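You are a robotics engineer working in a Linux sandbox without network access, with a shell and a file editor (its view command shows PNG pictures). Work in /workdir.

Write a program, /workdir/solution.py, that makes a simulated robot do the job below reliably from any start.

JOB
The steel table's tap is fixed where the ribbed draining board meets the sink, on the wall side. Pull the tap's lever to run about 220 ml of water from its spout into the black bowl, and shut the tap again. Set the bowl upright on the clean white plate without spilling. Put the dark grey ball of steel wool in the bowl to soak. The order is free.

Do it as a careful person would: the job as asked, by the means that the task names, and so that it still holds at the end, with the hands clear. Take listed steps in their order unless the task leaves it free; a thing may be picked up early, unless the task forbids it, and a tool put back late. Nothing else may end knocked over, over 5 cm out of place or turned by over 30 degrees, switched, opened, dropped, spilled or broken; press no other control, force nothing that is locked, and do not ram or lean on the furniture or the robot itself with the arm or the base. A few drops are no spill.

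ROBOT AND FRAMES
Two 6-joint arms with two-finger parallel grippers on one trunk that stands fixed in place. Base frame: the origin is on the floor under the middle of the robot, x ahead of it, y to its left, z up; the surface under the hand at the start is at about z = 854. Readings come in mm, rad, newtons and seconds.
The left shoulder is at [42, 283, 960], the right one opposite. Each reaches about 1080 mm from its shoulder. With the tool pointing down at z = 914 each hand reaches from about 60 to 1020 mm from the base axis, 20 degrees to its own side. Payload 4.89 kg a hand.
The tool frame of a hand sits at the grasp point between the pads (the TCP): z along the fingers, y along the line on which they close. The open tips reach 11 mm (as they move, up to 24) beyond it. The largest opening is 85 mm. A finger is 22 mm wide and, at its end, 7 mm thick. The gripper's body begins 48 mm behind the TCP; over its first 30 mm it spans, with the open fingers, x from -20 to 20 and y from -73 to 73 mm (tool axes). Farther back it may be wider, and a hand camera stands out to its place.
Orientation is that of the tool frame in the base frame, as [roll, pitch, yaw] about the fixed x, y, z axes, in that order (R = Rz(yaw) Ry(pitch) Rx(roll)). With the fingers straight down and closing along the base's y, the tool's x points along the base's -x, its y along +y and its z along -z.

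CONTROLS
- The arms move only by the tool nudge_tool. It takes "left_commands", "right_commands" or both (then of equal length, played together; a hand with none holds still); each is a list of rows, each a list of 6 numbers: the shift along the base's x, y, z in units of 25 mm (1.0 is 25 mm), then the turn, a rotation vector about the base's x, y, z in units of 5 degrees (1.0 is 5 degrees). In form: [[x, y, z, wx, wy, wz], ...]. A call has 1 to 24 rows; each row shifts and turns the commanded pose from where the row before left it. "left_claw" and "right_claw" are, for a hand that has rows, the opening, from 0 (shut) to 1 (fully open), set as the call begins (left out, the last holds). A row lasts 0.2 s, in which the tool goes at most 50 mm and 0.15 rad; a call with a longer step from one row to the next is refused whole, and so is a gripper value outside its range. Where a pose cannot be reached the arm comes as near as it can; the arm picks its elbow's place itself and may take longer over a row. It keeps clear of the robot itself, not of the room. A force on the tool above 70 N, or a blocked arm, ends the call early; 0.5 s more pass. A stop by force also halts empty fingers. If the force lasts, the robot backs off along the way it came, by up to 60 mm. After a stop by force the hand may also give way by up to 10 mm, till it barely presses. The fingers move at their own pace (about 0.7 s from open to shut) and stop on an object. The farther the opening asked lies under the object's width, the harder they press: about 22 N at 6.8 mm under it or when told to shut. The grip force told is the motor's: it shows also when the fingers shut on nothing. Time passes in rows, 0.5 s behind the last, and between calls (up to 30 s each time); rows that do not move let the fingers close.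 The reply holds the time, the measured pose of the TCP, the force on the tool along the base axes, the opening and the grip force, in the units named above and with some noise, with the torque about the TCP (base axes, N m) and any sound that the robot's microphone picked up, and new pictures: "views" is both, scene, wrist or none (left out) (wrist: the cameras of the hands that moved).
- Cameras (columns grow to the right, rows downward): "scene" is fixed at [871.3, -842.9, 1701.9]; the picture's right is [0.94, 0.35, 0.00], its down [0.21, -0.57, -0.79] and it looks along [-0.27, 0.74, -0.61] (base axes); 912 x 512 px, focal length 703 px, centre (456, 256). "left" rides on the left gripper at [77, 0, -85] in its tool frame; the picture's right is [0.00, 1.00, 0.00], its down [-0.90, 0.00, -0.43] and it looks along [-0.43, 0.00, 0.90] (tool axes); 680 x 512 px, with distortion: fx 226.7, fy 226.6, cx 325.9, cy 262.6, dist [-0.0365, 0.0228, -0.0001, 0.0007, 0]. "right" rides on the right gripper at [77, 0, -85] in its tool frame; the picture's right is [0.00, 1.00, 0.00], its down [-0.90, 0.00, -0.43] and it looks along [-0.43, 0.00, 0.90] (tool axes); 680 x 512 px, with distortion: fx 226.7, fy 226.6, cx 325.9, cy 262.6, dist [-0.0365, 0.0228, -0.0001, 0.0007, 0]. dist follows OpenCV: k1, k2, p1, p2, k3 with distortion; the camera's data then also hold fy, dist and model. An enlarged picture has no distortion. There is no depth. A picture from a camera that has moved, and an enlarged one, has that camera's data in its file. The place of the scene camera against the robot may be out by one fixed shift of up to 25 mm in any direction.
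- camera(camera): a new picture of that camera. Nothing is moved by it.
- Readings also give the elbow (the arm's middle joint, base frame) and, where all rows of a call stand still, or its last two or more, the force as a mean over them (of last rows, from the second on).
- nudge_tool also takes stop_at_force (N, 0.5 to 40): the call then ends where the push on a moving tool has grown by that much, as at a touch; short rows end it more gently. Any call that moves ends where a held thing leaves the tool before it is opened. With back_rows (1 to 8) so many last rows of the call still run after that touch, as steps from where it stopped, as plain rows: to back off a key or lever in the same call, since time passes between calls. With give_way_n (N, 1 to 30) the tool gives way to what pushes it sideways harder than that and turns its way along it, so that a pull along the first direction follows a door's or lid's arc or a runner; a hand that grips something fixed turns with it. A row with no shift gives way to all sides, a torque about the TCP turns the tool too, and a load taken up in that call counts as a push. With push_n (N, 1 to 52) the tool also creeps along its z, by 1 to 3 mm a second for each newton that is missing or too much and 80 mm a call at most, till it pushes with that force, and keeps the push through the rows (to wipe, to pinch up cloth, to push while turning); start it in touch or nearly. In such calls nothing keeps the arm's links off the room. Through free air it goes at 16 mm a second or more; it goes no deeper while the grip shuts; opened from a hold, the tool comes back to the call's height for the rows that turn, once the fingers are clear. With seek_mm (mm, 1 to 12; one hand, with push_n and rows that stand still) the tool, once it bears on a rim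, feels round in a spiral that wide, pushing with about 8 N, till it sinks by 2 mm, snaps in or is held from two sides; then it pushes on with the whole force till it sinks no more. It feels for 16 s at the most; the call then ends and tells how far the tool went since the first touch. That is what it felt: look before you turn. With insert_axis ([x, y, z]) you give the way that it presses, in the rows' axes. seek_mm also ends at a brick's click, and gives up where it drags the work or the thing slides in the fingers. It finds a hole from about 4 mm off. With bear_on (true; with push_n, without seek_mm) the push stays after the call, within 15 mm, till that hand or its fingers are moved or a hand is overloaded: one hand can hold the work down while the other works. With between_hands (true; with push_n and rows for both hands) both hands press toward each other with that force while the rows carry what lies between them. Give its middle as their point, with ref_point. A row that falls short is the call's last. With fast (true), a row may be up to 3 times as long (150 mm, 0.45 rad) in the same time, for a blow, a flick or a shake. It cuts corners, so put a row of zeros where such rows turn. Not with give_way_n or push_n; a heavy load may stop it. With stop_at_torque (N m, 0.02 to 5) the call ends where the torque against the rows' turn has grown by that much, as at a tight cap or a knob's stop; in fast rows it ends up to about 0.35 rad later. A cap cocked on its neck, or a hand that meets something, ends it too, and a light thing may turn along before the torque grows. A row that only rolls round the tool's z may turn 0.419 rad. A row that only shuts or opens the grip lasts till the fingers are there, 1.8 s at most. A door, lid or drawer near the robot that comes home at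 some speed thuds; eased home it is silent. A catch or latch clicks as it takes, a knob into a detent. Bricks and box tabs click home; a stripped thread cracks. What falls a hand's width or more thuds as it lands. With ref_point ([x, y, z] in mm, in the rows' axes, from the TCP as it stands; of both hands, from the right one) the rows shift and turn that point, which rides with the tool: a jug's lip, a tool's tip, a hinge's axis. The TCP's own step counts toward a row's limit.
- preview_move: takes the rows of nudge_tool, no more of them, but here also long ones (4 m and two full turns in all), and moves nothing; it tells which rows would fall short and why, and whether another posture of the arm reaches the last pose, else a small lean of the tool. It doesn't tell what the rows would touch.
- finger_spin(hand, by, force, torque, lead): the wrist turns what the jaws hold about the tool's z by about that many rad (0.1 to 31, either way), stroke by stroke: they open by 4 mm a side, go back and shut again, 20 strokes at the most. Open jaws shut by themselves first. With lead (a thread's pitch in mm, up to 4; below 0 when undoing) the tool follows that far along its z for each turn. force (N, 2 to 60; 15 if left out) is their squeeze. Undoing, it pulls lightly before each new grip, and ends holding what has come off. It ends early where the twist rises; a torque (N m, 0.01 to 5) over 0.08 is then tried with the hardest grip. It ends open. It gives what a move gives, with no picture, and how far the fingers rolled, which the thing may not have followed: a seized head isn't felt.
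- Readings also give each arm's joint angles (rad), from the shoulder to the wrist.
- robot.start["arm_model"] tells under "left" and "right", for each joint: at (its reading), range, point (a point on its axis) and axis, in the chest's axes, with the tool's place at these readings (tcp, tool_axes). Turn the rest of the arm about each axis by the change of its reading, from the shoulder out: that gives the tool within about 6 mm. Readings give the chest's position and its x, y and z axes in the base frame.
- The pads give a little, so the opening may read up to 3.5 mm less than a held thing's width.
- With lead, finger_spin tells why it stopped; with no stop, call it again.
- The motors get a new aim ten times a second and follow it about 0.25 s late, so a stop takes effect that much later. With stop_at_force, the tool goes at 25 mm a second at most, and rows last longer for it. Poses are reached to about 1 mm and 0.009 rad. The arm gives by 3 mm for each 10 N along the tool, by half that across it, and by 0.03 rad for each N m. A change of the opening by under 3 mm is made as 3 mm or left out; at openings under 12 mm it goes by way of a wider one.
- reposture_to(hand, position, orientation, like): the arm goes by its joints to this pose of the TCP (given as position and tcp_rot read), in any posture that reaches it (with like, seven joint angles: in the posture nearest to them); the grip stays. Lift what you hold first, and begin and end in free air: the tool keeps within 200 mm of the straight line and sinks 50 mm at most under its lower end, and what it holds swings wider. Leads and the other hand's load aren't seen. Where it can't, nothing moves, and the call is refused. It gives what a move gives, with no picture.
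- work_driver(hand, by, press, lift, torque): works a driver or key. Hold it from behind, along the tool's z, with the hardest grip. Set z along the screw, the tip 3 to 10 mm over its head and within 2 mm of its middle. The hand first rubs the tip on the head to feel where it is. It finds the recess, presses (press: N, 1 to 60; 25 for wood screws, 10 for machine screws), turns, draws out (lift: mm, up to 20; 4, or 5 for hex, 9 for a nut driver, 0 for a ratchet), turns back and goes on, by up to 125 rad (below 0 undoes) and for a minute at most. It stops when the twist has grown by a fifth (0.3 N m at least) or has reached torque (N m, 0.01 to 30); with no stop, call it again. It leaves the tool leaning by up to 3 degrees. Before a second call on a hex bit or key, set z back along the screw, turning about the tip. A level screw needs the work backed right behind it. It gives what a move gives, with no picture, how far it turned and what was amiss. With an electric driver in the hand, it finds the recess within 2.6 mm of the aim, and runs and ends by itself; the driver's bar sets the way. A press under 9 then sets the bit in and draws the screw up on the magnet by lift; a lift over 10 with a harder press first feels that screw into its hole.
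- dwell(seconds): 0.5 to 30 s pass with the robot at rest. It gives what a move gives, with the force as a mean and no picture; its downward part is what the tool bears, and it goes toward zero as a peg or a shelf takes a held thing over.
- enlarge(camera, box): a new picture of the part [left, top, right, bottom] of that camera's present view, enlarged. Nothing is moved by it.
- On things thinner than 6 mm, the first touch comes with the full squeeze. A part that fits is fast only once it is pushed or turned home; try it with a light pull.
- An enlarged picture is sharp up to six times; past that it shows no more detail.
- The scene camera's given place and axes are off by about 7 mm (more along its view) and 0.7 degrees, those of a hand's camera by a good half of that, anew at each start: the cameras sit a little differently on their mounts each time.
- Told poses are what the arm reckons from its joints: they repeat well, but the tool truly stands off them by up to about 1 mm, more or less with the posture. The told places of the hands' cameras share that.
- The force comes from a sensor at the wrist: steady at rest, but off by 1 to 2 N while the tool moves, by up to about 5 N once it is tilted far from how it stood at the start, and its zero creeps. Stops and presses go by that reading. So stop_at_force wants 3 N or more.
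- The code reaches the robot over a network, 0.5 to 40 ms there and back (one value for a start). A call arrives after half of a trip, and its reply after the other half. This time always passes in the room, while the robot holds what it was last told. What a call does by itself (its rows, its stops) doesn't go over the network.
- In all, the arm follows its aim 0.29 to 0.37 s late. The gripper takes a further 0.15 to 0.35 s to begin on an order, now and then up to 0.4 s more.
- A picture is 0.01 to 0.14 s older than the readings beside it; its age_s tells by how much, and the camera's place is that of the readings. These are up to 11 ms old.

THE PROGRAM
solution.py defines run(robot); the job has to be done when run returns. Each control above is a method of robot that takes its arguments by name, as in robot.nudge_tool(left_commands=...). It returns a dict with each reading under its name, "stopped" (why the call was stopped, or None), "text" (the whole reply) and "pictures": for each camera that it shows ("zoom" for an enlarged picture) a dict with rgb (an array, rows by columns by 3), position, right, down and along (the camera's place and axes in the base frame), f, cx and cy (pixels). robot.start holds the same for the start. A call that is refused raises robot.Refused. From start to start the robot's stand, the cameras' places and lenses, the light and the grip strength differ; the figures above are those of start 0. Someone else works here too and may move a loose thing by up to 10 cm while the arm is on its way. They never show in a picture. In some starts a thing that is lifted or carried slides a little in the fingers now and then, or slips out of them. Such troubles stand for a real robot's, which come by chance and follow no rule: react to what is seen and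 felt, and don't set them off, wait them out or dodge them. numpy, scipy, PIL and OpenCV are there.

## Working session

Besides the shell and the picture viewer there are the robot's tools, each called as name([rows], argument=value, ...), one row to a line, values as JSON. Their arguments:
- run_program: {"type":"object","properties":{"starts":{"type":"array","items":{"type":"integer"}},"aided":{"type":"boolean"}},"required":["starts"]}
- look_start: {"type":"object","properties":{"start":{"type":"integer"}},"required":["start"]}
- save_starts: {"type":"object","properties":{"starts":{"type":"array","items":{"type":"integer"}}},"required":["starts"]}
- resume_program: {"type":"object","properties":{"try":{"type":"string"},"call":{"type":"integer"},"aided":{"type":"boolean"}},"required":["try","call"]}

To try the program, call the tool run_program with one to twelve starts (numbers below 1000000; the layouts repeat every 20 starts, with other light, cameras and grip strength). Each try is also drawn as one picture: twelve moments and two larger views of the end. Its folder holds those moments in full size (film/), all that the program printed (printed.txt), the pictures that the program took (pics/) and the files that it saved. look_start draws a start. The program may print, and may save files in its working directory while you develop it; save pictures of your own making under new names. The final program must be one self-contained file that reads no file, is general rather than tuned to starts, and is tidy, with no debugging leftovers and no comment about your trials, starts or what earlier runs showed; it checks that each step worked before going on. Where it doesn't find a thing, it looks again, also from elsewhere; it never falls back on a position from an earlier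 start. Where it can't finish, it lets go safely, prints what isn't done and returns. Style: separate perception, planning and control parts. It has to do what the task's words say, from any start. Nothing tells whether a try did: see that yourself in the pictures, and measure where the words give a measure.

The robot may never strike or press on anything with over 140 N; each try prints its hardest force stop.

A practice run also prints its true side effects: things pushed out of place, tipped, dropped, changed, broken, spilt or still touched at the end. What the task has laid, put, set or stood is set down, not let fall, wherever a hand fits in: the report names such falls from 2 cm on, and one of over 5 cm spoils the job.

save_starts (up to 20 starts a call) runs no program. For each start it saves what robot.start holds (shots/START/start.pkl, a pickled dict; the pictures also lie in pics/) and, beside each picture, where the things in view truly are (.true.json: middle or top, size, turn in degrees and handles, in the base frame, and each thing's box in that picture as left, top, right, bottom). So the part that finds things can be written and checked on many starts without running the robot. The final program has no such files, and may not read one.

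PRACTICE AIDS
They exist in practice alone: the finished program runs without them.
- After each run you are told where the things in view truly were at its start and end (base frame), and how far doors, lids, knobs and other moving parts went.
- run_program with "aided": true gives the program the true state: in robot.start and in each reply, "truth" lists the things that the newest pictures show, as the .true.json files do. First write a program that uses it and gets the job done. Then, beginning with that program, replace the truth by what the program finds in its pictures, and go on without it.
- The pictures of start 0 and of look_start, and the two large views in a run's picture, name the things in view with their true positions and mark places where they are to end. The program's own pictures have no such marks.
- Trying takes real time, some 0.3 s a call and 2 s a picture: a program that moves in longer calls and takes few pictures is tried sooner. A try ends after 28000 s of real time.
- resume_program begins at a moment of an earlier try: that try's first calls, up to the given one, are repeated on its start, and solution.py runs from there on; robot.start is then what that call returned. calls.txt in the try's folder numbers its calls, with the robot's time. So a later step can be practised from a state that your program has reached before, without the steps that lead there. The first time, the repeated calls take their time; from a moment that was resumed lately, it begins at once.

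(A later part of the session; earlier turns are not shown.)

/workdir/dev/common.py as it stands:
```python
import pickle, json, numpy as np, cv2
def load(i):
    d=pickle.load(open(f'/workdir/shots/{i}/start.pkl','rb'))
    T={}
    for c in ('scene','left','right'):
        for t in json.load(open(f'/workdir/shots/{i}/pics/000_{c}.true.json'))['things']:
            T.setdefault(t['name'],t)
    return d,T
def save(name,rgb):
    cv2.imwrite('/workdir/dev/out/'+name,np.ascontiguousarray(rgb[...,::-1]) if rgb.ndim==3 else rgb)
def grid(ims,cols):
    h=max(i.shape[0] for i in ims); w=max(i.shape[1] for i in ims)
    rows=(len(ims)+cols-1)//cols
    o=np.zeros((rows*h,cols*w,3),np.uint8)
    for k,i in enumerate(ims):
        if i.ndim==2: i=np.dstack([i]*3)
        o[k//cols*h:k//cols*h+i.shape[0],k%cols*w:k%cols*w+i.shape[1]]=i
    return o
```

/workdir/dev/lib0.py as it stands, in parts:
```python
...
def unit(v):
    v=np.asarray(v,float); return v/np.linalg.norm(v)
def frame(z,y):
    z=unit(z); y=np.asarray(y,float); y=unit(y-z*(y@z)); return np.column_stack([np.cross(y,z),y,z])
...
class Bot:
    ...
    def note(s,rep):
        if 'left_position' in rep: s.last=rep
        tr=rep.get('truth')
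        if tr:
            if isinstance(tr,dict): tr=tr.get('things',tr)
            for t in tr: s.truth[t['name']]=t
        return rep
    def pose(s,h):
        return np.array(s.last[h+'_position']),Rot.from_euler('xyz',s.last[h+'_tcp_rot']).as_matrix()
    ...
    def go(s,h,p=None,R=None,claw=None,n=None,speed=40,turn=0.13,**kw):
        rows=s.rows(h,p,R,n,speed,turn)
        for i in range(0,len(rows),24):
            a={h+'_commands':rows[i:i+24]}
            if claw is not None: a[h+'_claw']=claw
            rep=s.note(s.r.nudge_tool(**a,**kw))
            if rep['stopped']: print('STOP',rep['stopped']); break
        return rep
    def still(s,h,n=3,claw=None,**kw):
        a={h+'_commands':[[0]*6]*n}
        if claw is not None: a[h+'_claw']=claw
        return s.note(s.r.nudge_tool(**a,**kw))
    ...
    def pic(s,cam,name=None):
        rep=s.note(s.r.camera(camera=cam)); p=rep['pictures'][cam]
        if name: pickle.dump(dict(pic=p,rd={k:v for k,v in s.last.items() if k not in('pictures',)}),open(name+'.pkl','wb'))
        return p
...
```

```bash
cd /workdir; ls runs/002_start0 runs/002_start0/*/; cat runs/002_start0/calls.txt | cut -c1-200; cd dev; python3 -c "
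from common import *
D='/workdir/runs/002_start0/'
import glob
fs={f.split('/')[-1][:-4]:f for f in glob.glob(D+'**/*.pkl',recursive=True)}
P={k:pickle.load(open(f,'rb'))['pic'] for k,f in fs.items()}
for k,p in P.items(): print(k,p['rgb'].shape,p['f'],p['cx'],p['cy'])
save('a.png',grid([P[k]['rgb'] for k in ('tap','bowl','grip','lever')],2))
save('b.png',grid([P[k]['rgb'] for k in ('sidez','top','lev','levz','spout','spoutz')],2))
"
```

```text
runs/002_start0:
bowl.pkl
calls.txt
film
film.png
grip.pkl
lev.pkl
lever.pkl
levz.pkl
pics
printed.txt
side.pkl
sidez.pkl
solution.py
spout.pkl
spoutz.pkl
tap.pkl
top.pkl

runs/002_start0/film/:
00_0s.png
01_0s.png
02_6s.png
03_6s.png
04_6s.png
05_16s.png
06_16s.png
07_23s.png
08_23s.png
09_23s.png
10_26s.png
11_26s.png

runs/002_start0/pics/:
000_left.json
000_left.png
000_right.json
000_right.png
000_scene.json
000_scene.png
001_zoom.json
001_zoom.png
002_zoom.json
002_zoom.png
003_zoom.json
003_zoom.png
004_zoom.json
004_zoom.png
011_right.json
011_right.png
012_zoom.json
012_zoom.png
016_right.json
016_right.png
018_right.json
018_right.png
019_zoom.json
019_zoom.png
023_left.json
023_left.png
024_zoom.json
024_zoom.png
1 0.1 s enlarge
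2 0.1 s enlarge
3 0.1 s enlarge
4 0.2 s enlarge
5 1.7 s dwell
6 3.2 s dwell
7 4.7 s dwell
8 6.3 s nudge_tool
9 11.0 s nudge_tool
10 11.0 s camera
11 11.0 s enlarge
12 15.7 s nudge_tool
13 17.3 s nudge_tool
14 17.3 s camera
15 19.9 s nudge_tool
16 20.0 s camera
17 20.0 s enlarge
18 22.8 s nudge_tool
19 25.4 s nudge_tool
20 25.5 s camera
21 25.5 s enlarge
grip (512, 912, 3) 1895.4 836.0 609.0
spout (512, 680, 3) 226.7 325.9 262.6
tap (512, 912, 3) 1636.9 120.9 339.8
side (512, 680, 3) 226.7 325.9 262.6
lev (512, 680, 3) 226.7 325.9 262.6
sidez (513, 680, 3) 543.1 306.1 275.0
lever (512, 912, 3) 3790.7 -212.3 167.1
top (512, 680, 3) 226.7 325.9 262.6
bowl (512, 912, 3) 2250.7 555.2 83.2
levz (513, 680, 3) 477.7 310.5 133.4
spoutz (513, 680, 3) 477.7 310.5 133.4
```

View /workdir/dev/out/a.png

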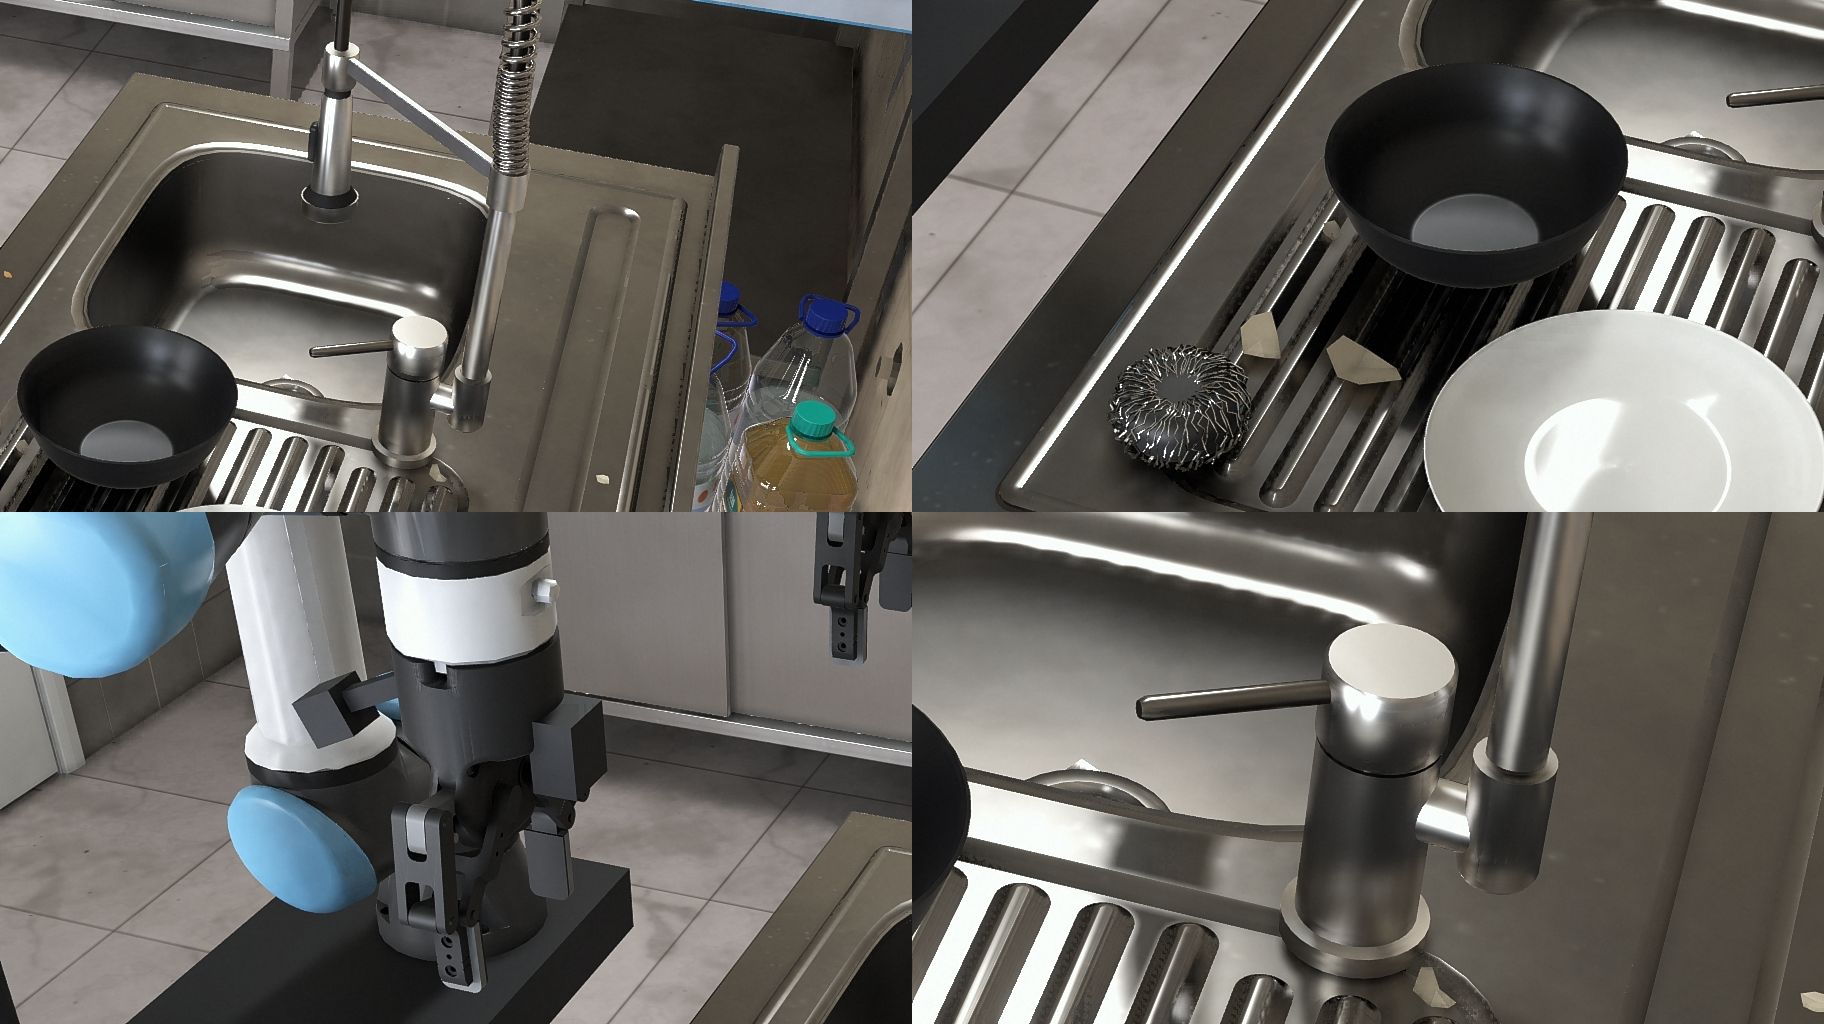

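View /workdir/dev/out/b.png

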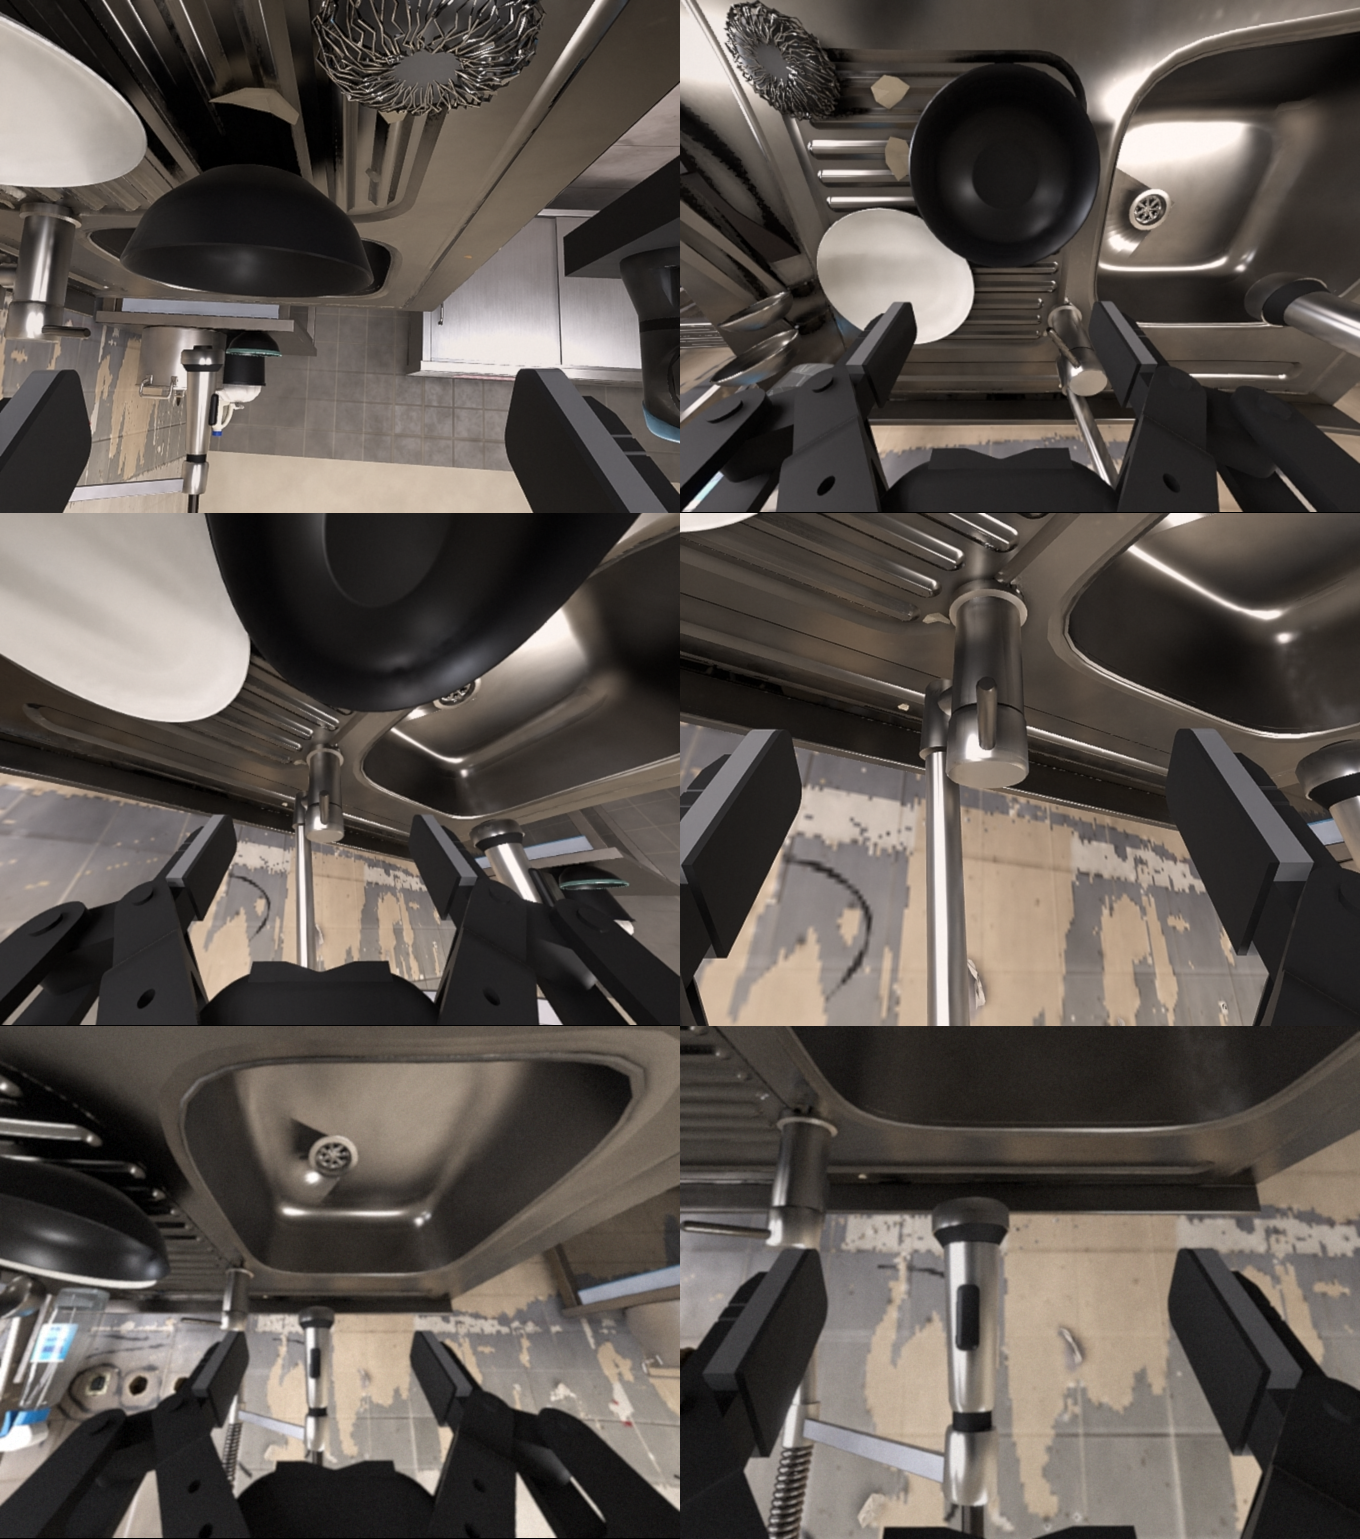

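```bash
cd /workdir/dev; cat >> common.py <<'E'
np.set_printoptions(precision=2,suppress=True,linewidth=150)
def proj(p,X):
    X=np.asarray(X,float)-p['position']
    z=X@p['along']; x=X@p['right']/z; y=X@p['down']/z
    d=p.get('dist')
    if d is not None:
        k1,k2,p1,p2,k3=d; r2=x*x+y*y; g=1+k1*r2+k2*r2*r2+k3*r2**3
        x,y=x*g+2*p1*x*y+p2*(r2+2*x*x),y*g+p1*(r2+2*y*y)+2*p2*x*y
    return np.stack([p['f']*x+p['cx'],p.get('fy',p['f'])*y+p['cy']],-1)
def ray(p,uv):
    uv=np.asarray(uv,float).reshape(-1,2)
    K=np.array([[p['f'],0,p['cx']],[0,p.get('fy',p['f']),p['cy']],[0,0,1]])
    n=cv2.undistortPoints(uv[:,None],K,np.asarray(p.get('dist',np.zeros(5))))[:,0]
    d=n[:,:1]*p['right']+n[:,1:]*p['down']+p['along']
    return d/np.linalg.norm(d,axis=1,keepdims=True)
def onz(p,uv,z):
    d=ray(p,uv); return p['position']+d*((z-p['position'][2])/d[:,2])[:,None]
def circ(c,r,n=90):
    a=np.linspace(0,2*np.pi,n,endpoint=False); return np.array(c,float)+r*np.stack([np.cos(a),np.sin(a),0*a],1)
def dots(im,uv,col=(255,0,0),s=1,r=1):
    for u,v in np.reshape(uv,(-1,2)):
        if abs(u)<1e4 and abs(v)<1e4: cv2.circle(im,(int(round((u+.5)*s-.5)),int(round((v+.5)*s-.5))),r,col,-1)
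def pk(run,name): return pickle.load(open(f'/workdir/runs/{run}/{name}.pkl','rb'))['pic']
def gam(im,g=0.6): return (255*(im/255.)**g).astype(np.uint8)
E
python3 -c "
from common import *
from scipy.optimize import least_squares
from scipy.spatial.transform import Rotation as Rot
R='002_start0'
lv=pk(R,'lever'); tp=pk(R,'tap'); lz=pk(R,'levz'); sz=pk(R,'spoutz'); sd=pk(R,'sidez'); bw=pk(R,'bowl')
def tri(obs):
    A=np.zeros((3,3));b=np.zeros(3)
    for p,uv in obs:
        d=ray(p,uv)[0]; M=np.eye(3)-np.outer(d,d); A+=M; b+=M@p['position']
    X=np.linalg.solve(A,b); return X,[np.linalg.norm(np.cross(X-p['position'],ray(p,uv)[0])).round(1) for p,uv in obs]
print('cap',tri([(lv,(1391-912,661-512)),(lz,(989-680,770-513))]))
print('tip',tri([(lv,(1140-912,708-512)),(lz,(987-680,683-513)),(sz,(683-680,1224-1026)),(sd,(88,332))]))
print('tip',tri([(lz,(987-680,683-513)),(sz,(683-680,1224-1026)),(sd,(88,332))]))
print('head bottom',tri([(sz,(970-680,1210-1026)),(sd,(203,352)),(tp,(329,210))]))
print('head bottom',tri([(sz,(970-680,1210-1026)),(sd,(203,352))]))
print('band',tri([(sz,(971-680,1420-1026)),(sd,(197,460)),(tp,(337,94))]))
print('capscene',onz(lv,(1391-912,661-512),967), onz(lv,[(1329-912,661-512),(1454-912,661-512)],967))
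im=cv2.resize(gam(sd['rgb']),None,fx=2,fy=2,interpolation=cv2.INTER_CUBIC)
for r,z in [(83,919),(76,904),(68,889),(56,874),(38,858)]:
    dots(im,proj(sd,circ([560,50,z],r)),s=2)
save('a.png',im[250:650,150:850])
"
```

```text
cap (array([745.51, 130.32, 970.7 ]), [np.float64(1.9), np.float64(1.9)])
tip (array([684.46,  88.31, 961.75]), [np.float64(10.0), np.float64(0.5), np.float64(4.2), np.float64(8.4)])
tip (array([691.47,  89.39, 959.01]), [np.float64(2.7), np.float64(0.9), np.float64(2.4)])
head bottom (array([647.21, 284.68, 960.4 ]), [np.float64(3.6), np.float64(9.2), np.float64(8.9)])
head bottom (array([657.21, 287.58, 958.4 ]), [np.float64(1.7), np.float64(1.7)])
band (array([ 644.09,  285.86, 1071.87]), [np.float64(5.0), np.float64(8.1), np.float64(8.3)])
capscene [[744.54 138.38 967.  ]] [[725.94 131.51 967.  ]
 [763.44 145.36 967.  ]]
```

View /workdir/dev/out/a.png

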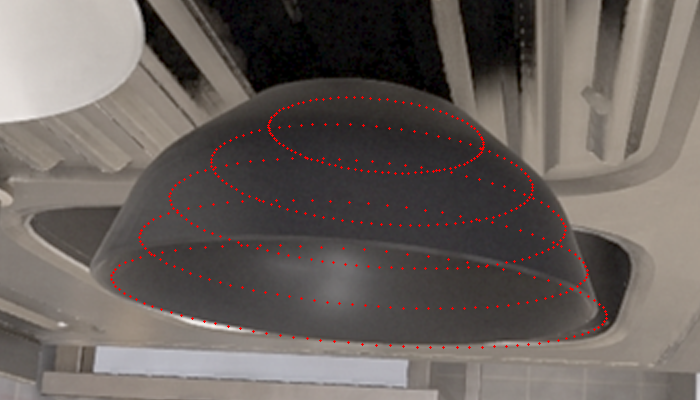

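```bash
cd /workdir/dev; cat > e2.py <<'E'
def weigh(b,h,s=1.0,tag=''):
    r=b.note(b.r.dwell(seconds=s)); t=b.truth
    print(tag,'t',r['time'],'L',r['left_mean force'],r['left_wrist_torque'],r['left_opening'],r['left_grasp_force'],'R',r['right_mean force'],r['right_position'],r['right_opening'], [l for l in r['text'].split('\n') if 'ound' in l or 'hear' in l])
    return r
def tell(b,cam='scene'):
    b.pic(cam)
    for n in ('plastic bowl','tap lever'):
        t=b.truth.get(n)
        if t: print('   ',{k:v for k,v in t.items() if k not in('box','size','axis','pivot','moves','shut_open')})
def run(robot):
    b=Bot(robot); T=b.truth
    c=np.array(T['plastic bowl']['centre']); off=np.array([c[0]-560,c[1]-50,0])
    Z=np.array([0,0,1.])
    az=np.radians(150); rad=np.array([np.cos(az),np.sin(az),0]); sl=np.radians(25)
    z=-rad*np.sin(sl)-Z*np.cos(sl); R=frame(z,rad)
    rim=np.array([c[0],c[1],919])+rad*82
    g=rim+z*6
    b.go('right',off+[520,-220,1150])
    b.go('left',g-z*100+[0,0,60],R,claw=0.5); b.go('left',g-z*60); b.pic('left','pre')
    b.go('left',g,speed=15); weigh(b,'left',tag='open')
    b.still('left',5,claw=0); weigh(b,'left',tag='shut'); tell(b)
    b.go('left',g+Z*15,n=5); weigh(b,'left',tag='lifted'); tell(b); b.pic('left','held')
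    sp=off+[652,288,0]
    g2=g+Z*15+np.r_[sp[:2]-c[:2],0]
    b.go('left',g2+[-60,-20,0],speed=25); weigh(b,'left',tag='near')
    b.go('left',g2,speed=15); weigh(b,'left',tag='under'); tell(b)
    # lever
    P=off+[768,145,939.]; H=off+[703,102,955.]; ax=unit([-.55,.83,0]); ld=unit([-.83,-.55,0])
    zt=-ld*np.sin(0.6)-Z*np.cos(0.6); Rl=frame(zt,ax)
    tcp=H-zt*12
    b.go('right',tcp-zt*100,Rl,claw=0.4); b.pic('right','prelever')
    b.go('right',tcp,speed=15); weigh(b,'left',tag='at lever'); b.pic('right','atlever')
    b.still('right',5,claw=0); weigh(b,'left',tag='lever gripped'); tell(b); b.pic('right','gripped')
    for k in range(3): weigh(b,'left',2,tag='zero')
    def turn(deg,n=2):
        p,_=b.pose('right')
        r=b.note(robot.nudge_tool(right_commands=[[0,0,0]+list(ax*deg/5/n)]*n,ref_point=list(P-p)))
        print('turn',deg,r['time'],r['stopped'],r['right_force'],r['right_wrist_torque'])
    for k in range(4):
        turn(2); weigh(b,'left',1); weigh(b,'left',1); tell(b)
    b.pic('left','flow')
    turn(-8); weigh(b,'left',1); weigh(b,'left',1); tell(b)
    print(b.last['text'])
    for k in range(6): weigh(b,'left',5,tag='after')
    b.pic('left','full')
E
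cat lib0.py e2.py > ../solution.py
```

```text
(no output)
```

run_program(starts=[0], aided=true)

```text
start 0: the program ran to its end; ended at 98 s after 58 calls; force stops 0; side effects: tap lever is still touched; black bowl is still touched; picture: runs/003_start0/film.png
truly, at the start (base frame, mm): plastic bowl middle [560.0, 50.0, 887.0], turned -90.0 degrees; side plate middle [690.0, -90.0, 864.0], turned -90.0 degrees; steel scourer middle [470.0, -140.0, 871.0], turned -90.0 degrees; spray spout middle [721.0, 219.0, 1171.0], turned to -0.0 degrees (shut 0.0, open 75.0); spray button middle [634.0, 287.0, 1018.0], slid to -0.0 (shut 0.0, open 3.0); paint flake middle [479.0, -62.0, 856.0], turned -69.0 degrees; paint flake middle [542.0, -66.0, 861.0], turned -16.0 degrees; plastic scraper middle [564.0, -271.0, 864.0], turned -74.0 degrees; tap lever middle [755.0, 136.0, 949.0], turned to -0.0 degrees (shut 0.0, open 24.0); paint flake middle [481.0, 32.0, 853.0], turned -94.0 degrees; small ladle middle [613.0, -305.0, 883.0], turned -72.0 degrees
truly, at the end (base frame, mm): plastic bowl middle [654.0, 291.0, 904.0], turned -87.0 degrees; side plate middle [690.0, -90.0, 864.0], turned -90.0 degrees; steel scourer middle [470.0, -140.0, 871.0], turned -90.0 degrees; tap lever middle [755.0, 136.0, 949.0], turned to 0.1 degrees (shut 0.0, open 24.0); spray button middle [634.0, 287.0, 1018.0], slid to -0.0 (shut 0.0, open 3.0); paint flake middle [790.0, 117.0, 852.0], turned -58.0 degrees; spray spout middle [721.0, 219.0, 1171.0], turned to -0.0 degrees (shut 0.0, open 75.0); paint flake middle [542.0, -66.0, 861.0], turned -16.0 degrees; paint flake middle [479.0, -62.0, 856.0], turned -69.0 degrees; small ladle middle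 [613.0, -305.0, 883.0], turned -72.0 degrees; spray bottle middle [880.0, -274.0, 983.0], turned -90.0 degrees; large ladle middle [674.0, -327.0, 891.0], turned -72.0 degrees; plastic scraper middle [564.0, -271.0, 864.0], turned -74.0 degrees
truly, parts that move: spray spout turns from 0 (shut) to 75 (open) degrees: -0 at the start, -0 to -0 on the way, -0 at the end; spray button slides from 0 (shut) to 3 (open) mm: -0 at the start, -0 to -0 on the way, -0 at the end; tap lever turns from 0 (shut) to 24 (open) degrees: -0 at the start, -0 to 7.8 on the way, 0.1 at the end; spray trigger turns from 0 (shut) to 20 (open) degrees: -0 at the start, -0 to -0 on the way, -0 at the end
: [756.0, 136.0, 951.0], 'handles': [[705.0, 103.0, 963.0]], 'now': 5.7}
turn 2 57.7 None [-0.5, 2.1, -2.6] [-0.33, 0.06, -0.11]
 t 59.2 L [0.35, 0.22, -2.89] [0.06, 0.17, -0.06] 3.6 18.9 R [0.2, 2.03, -2.54] [699.9, 100.0, 976.6] 7.9 []
 t 60.7 L [0.37, 0.21, -3.24] [0.1, 0.19, -0.05] 3.6 19.0 R [0.08, 1.81, -0.89] [699.9, 100.0, 976.5] 7.9 []
    {'name': 'plastic bowl', 'centre': [654.0, 291.0, 904.0], 'yaw': -87.0, 'tilt': 2, 'foot_top_z': [866.0, 942.0]}
    {'name': 'tap lever', 'centre': [756.0, 137.0, 951.0], 'handles': [[706.0, 103.0, 965.0]], 'now': 7.7}
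turn -8 61.8 None [1.6, 2.5, 1.3] [-0.38, 0.13, -0.18]
 t 63.3 L [0.35, 0.23, -3.49] [0.05, 0.2, -0.08] 3.6 18.8 R [1.64, 1.92, 1.27] [696.6, 97.8, 965.2] 7.9 []
 t 64.8 L [0.36, 0.26, -3.49] [0.06, 0.2, -0.06] 3.6 18.0 R [1.69, 1.77, 1.1] [696.6, 97.8, 965.2] 7.9 []
    {'name': 'plastic bowl', 'centre': [654.0, 291.0, 904.0], 'yaw': -87.0, 'tilt': 2, 'foot_top_z': [866.0, 941.0]}
    {'name': 'tap lever', 'centre': [755.0, 136.0, 949.0], 'handles': [[703.0, 102.0, 955.0]], 'now': 0.2}
time: 64.8
left_position: [583.0, 327.8, 928.1]
left_tcp_rot: [-2.709, 0.0, -2.096]
left_force: [0.5, 0.3, -3.6]
left_mean force: [0.36, 0.26, -3.49]
left_wrist_torque: [0.06, 0.2, -0.06]
left_opening: 3.6
left_grasp_force: 18.0
left_joint angles: [-0.216, 0.082, 0.0, 2.241, 2.653, 1.283, 0.876]
left_elbow: [96.1, 421.0, 1383.9]
right_position: [696.6, 97.8, 965.2]
right_tcp_rot: [3.14, 0.6, -2.562]
right_force: [1.6, 1.8, 1.0]
right_mean force: [1.69, 1.77, 1.1]
right_wrist_torque: [-0.36, 0.12, -0.19]
right_opening: 7.9
right_grasp_force: 21.5
right_joint angles: [0.506, 0.627, 0.0, 1.468, 2.693, 1.527, -0.061]
right_elbow: [274.0, -292.9, 1304.0]
chest position: [-0.0, 0.0, 959.9]
chest axes: [[1.0, 0.0, -0.0001], [0.0, 1.0, 0.0], [0.0001, 0.0, 1.0]]
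after t 70.4 L [0.34, 0.29, -3.48] [0.06, 0.21, -0.06] 3.6 18.6 R [1.65, 1.75, 1.0] [696.5, 97.8, 965.2] 7.9 []
after t 75.9 L [0.37, 0.29, -3.48] [0.07, 0.17, -0.05] 3.6 18.3 R [1.58, 1.73, 0.85] [696.5, 97.8, 965.1] 7.9 []
after t 81.4 L [0.39, 0.26, -3.54] [0.1, 0.2, -0.06] 3.6 19.0 R [1.57, 1.72, 0.73] [696.5, 97.8, 965.1] 7.9 []
after t 86.9 L [0.35, 0.3, -3.51] [0.06, 0.17, -0.05] 3.6 18.3 R [1.53, 1.73, 0.63] [696.5, 97.8, 965.1] 7.9 []
after t 92.4 L [0.4, 0.35, -3.58] [0.04, 0.18, -0.06] 3.6 18.6 R [1.52, 1.73, 0.55] [696.5, 97.8, 965.1] 7.9 []
after t 98.0 L [0.39, 0.38, -3.59] [0.01, 0.22, -0.09] 3.6 19.5 R [1.49, 1.72, 0.51] [696.5, 97.8, 965.1] 7.9 []
```

```bash
cd /workdir; head -42 runs/003_start0/printed.txt | cut -c1-220
```

```text
open t 10.1 L [0.6, 0.44, -0.54] [-0.04, 0.03, -0.06] 42.2 0.0 R [-0.44, 0.11, -0.22] [519.7, -219.9, 1149.7] 85.1 []
shut t 13.9 L [0.53, 0.44, -0.28] [0.0, 0.11, -0.06] 3.6 18.4 R [-0.41, 0.11, -0.18] [519.7, -219.9, 1149.7] 85.1 []
    {'name': 'plastic bowl', 'centre': [562.0, 52.0, 889.0], 'yaw': -87.0, 'tilt': 3, 'foot_top_z': [852.0, 927.0]}
    {'name': 'tap lever', 'centre': [755.0, 136.0, 949.0], 'handles': [[703.0, 102.0, 955.0]], 'now': -0.0}
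lifted t 17.0 L [0.49, 0.51, -1.67] [-0.02, 0.08, -0.09] 3.6 18.1 R [-0.8, 0.18, 0.26] [519.7, -219.9, 1149.7] 85.1 []
    {'name': 'plastic bowl', 'centre': [562.0, 54.0, 905.0], 'yaw': -87.0, 'tilt': 3, 'foot_top_z': [867.0, 942.0]}
    {'name': 'tap lever', 'centre': [755.0, 136.0, 949.0], 'handles': [[703.0, 102.0, 955.0]], 'now': -0.0}
near t 22.0 L [0.32, 0.42, -1.53] [-0.01, 0.09, -0.08] 3.6 18.4 R [-0.8, 0.19, 0.23] [519.7, -219.9, 1149.7] 85.1 []
under t 25.6 L [0.41, 0.24, -1.58] [0.01, 0.06, -0.06] 3.6 17.7 R [-0.78, 0.2, 0.29] [519.7, -219.9, 1149.7] 85.1 []
    {'name': 'plastic bowl', 'centre': [654.0, 291.0, 906.0], 'yaw': -88.0, 'tilt': 3, 'foot_top_z': [867.0, 945.0]}
    {'name': 'tap lever', 'centre': [755.0, 136.0, 949.0], 'handles': [[703.0, 102.0, 955.0]], 'now': -0.0}
at lever t 33.0 L [0.38, 0.29, -1.64] [0.0, 0.09, -0.07] 3.6 18.2 R [0.3, 2.19, 0.57] [696.5, 97.3, 965.2] 34.3 []
lever gripped t 36.8 L [0.4, 0.25, -1.67] [0.01, 0.07, -0.06] 3.6 17.7 R [0.21, 2.38, 0.57] [696.5, 97.4, 965.2] 7.9 []
    {'name': 'plastic bowl', 'centre': [654.0, 291.0, 905.0], 'yaw': -88.0, 'tilt': 3, 'foot_top_z': [866.0, 944.0]}
    {'name': 'tap lever', 'centre': [755.0, 136.0, 949.0], 'handles': [[703.0, 102.0, 955.0]], 'now': 0.0}
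zero t 39.3 L [0.41, 0.27, -1.67] [0.03, 0.07, -0.05] 3.6 18.0 R [0.16, 2.4, 0.56] [696.5, 97.4, 965.2] 7.9 []
zero t 41.9 L [0.36, 0.26, -1.64] [-0.01, 0.04, -0.06] 3.6 18.5 R [0.14, 2.41, 0.53] [696.5, 97.4, 965.2] 7.9 []
zero t 44.4 L [0.36, 0.22, -1.68] [0.0, 0.08, -0.06] 3.6 18.2 R [0.13, 2.42, 0.52] [696.5, 97.4, 965.2] 7.9 []
turn 2 45.4 None [-1.3, 1.9, 0.1] [-0.38, 0.18, -0.18]
 t 46.9 L [0.32, 0.22, -1.69] [0.02, 0.08, -0.06] 3.6 18.0 R [-1.71, 1.72, -0.17] [697.0, 98.2, 967.4] 7.9 []
 t 48.4 L [0.36, 0.21, -1.7] [0.0, 0.07, -0.07] 3.6 18.4 R [-1.8, 1.79, -0.16] [697.1, 98.2, 967.4] 7.9 []
    {'name': 'plastic bowl', 'centre': [654.0, 291.0, 905.0], 'yaw': -88.0, 'tilt': 3, 'foot_top_z': [866.0, 944.0]}
    {'name': 'tap lever', 'centre': [755.0, 136.0, 950.0], 'handles': [[704.0, 102.0, 957.0]], 'now': 1.4}
turn 2 49.5 None [-1.9, 2.1, -1.0] [-0.34, 0.14, -0.19]
 t 51.0 L [0.35, 0.24, -1.81] [0.02, 0.08, -0.06] 3.6 18.1 R [-2.11, 2.2, -0.93] [698.0, 98.8, 970.5] 7.9 []
 t 52.5 L [0.33, 0.19, -1.95] [0.03, 0.05, -0.05] 3.6 18.0 R [-2.16, 2.26, -0.91] [698.0, 98.8, 970.6] 7.9 []
    {'name': 'plastic bowl', 'centre': [654.0, 291.0, 905.0], 'yaw': -88.0, 'tilt': 3, 'foot_top_z': [866.0, 944.0]}
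    {'name': 'tap lever', 'centre': [755.0, 136.0, 950.0], 'handles': [[704.0, 102.0, 960.0]], 'now': 3.5}
turn 2 53.6 None [0.3, 3.3, -1.5] [-0.28, 0.12, -0.17]
 t 55.1 L [0.33, 0.21, -2.24] [0.03, 0.11, -0.07] 3.6 17.8 R [1.05, 2.9, -1.17] [698.9, 99.2, 973.7] 7.9 []
 t 56.6 L [0.33, 0.22, -2.48] [0.05, 0.12, -0.06] 3.6 18.9 R [1.31, 2.85, -0.98] [698.9, 99.2, 973.7] 7.9 []
    {'name': 'plastic bowl', 'centre': [654.0, 291.0, 904.0], 'yaw': -88.0, 'tilt': 3, 'foot_top_z': [866.0, 943.0]}
    {'name': 'tap lever', 'centre': [756.0, 136.0, 951.0], 'handles': [[705.0, 103.0, 963.0]], 'now': 5.7}
turn 2 57.7 None [-0.5, 2.1, -2.6] [-0.33, 0.06, -0.11]
 t 59.2 L [0.35, 0.22, -2.89] [0.06, 0.17, -0.06] 3.6 18.9 R [0.2, 2.03, -2.54] [699.9, 100.0, 976.6] 7.9 []
 t 60.7 L [0.37, 0.21, -3.24] [0.1, 0.19, -0.05] 3.6 19.0 R [0.08, 1.81, -0.89] [699.9, 100.0, 976.5] 7.9 []
    {'name': 'plastic bowl', 'centre': [654.0, 291.0, 904.0], 'yaw': -87.0, 'tilt': 2, 'foot_top_z': [866.0, 942.0]}
    {'name': 'tap lever', 'centre': [756.0, 137.0, 951.0], 'handles': [[706.0, 103.0, 965.0]], 'now': 7.7}
turn -8 61.8 None [1.6, 2.5, 1.3] [-0.38, 0.13, -0.18]
 t 63.3 L [0.35, 0.23, -3.49] [0.05, 0.2, -0.08] 3.6 18.8 R [1.64, 1.92, 1.27] [696.6, 97.8, 965.2] 7.9 []
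 t 64.8 L [0.36, 0.26, -3.49] [0.06, 0.2, -0.06] 3.6 18.0 R [1.69, 1.77, 1.1] [696.6, 97.8, 965.2] 7.9 []
    {'name': 'plastic bowl', 'centre': [654.0, 291.0, 904.0], 'yaw': -87.0, 'tilt': 2, 'foot_top_z': [866.0, 941.0]}
```

View /workdir/runs/003_start0/film.png

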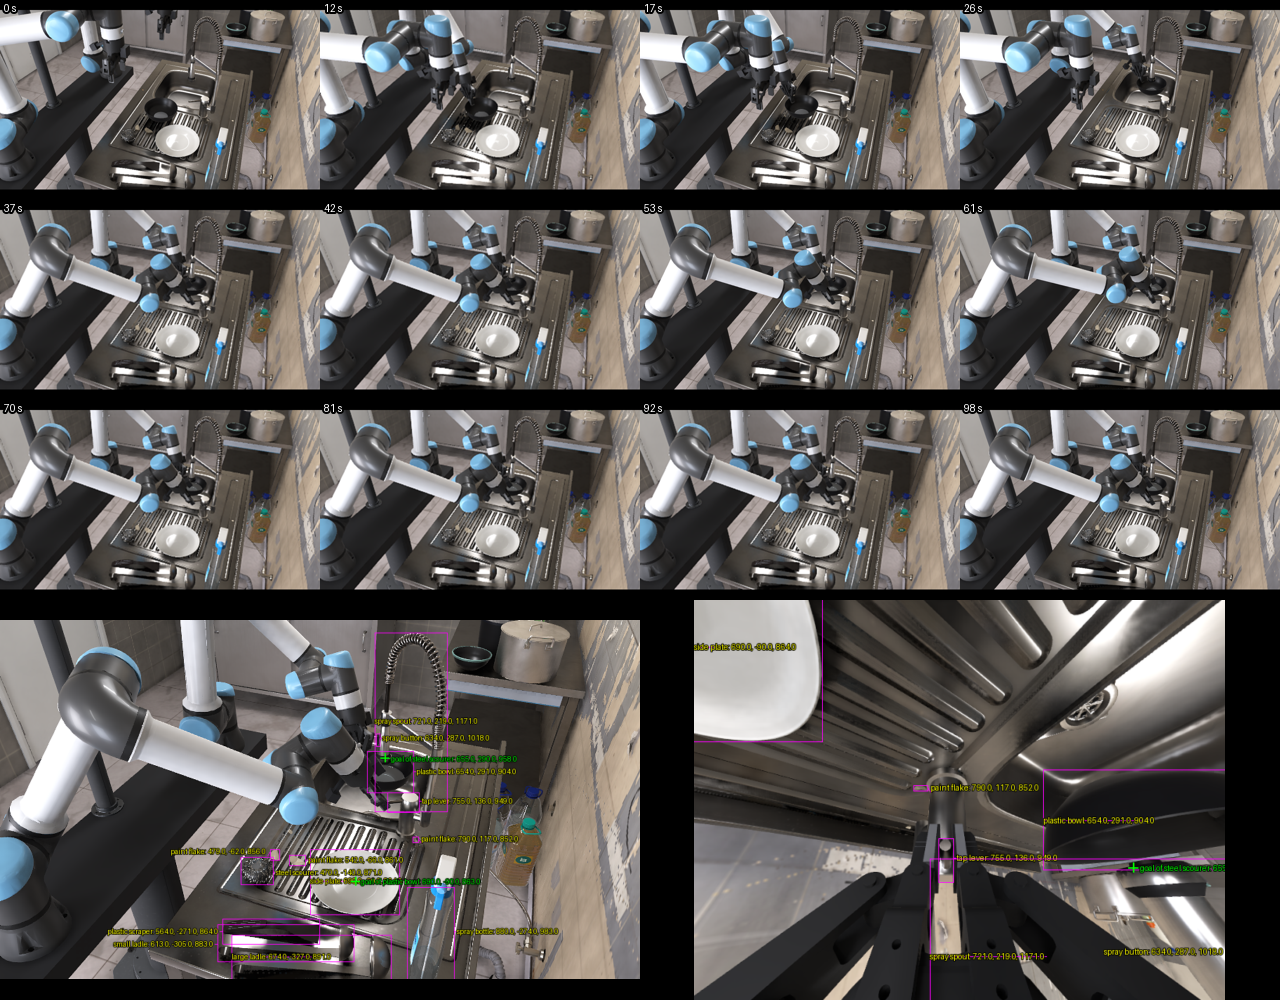

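```bash
cd /workdir/dev; python3 -c "
from common import *
R='003_start0'
save('a.png',grid([gam(pk(R,k)['rgb'],.7) for k in ('pre','held','flow','full','prelever','atlever')],2))
"
```

```text
(no output)
```

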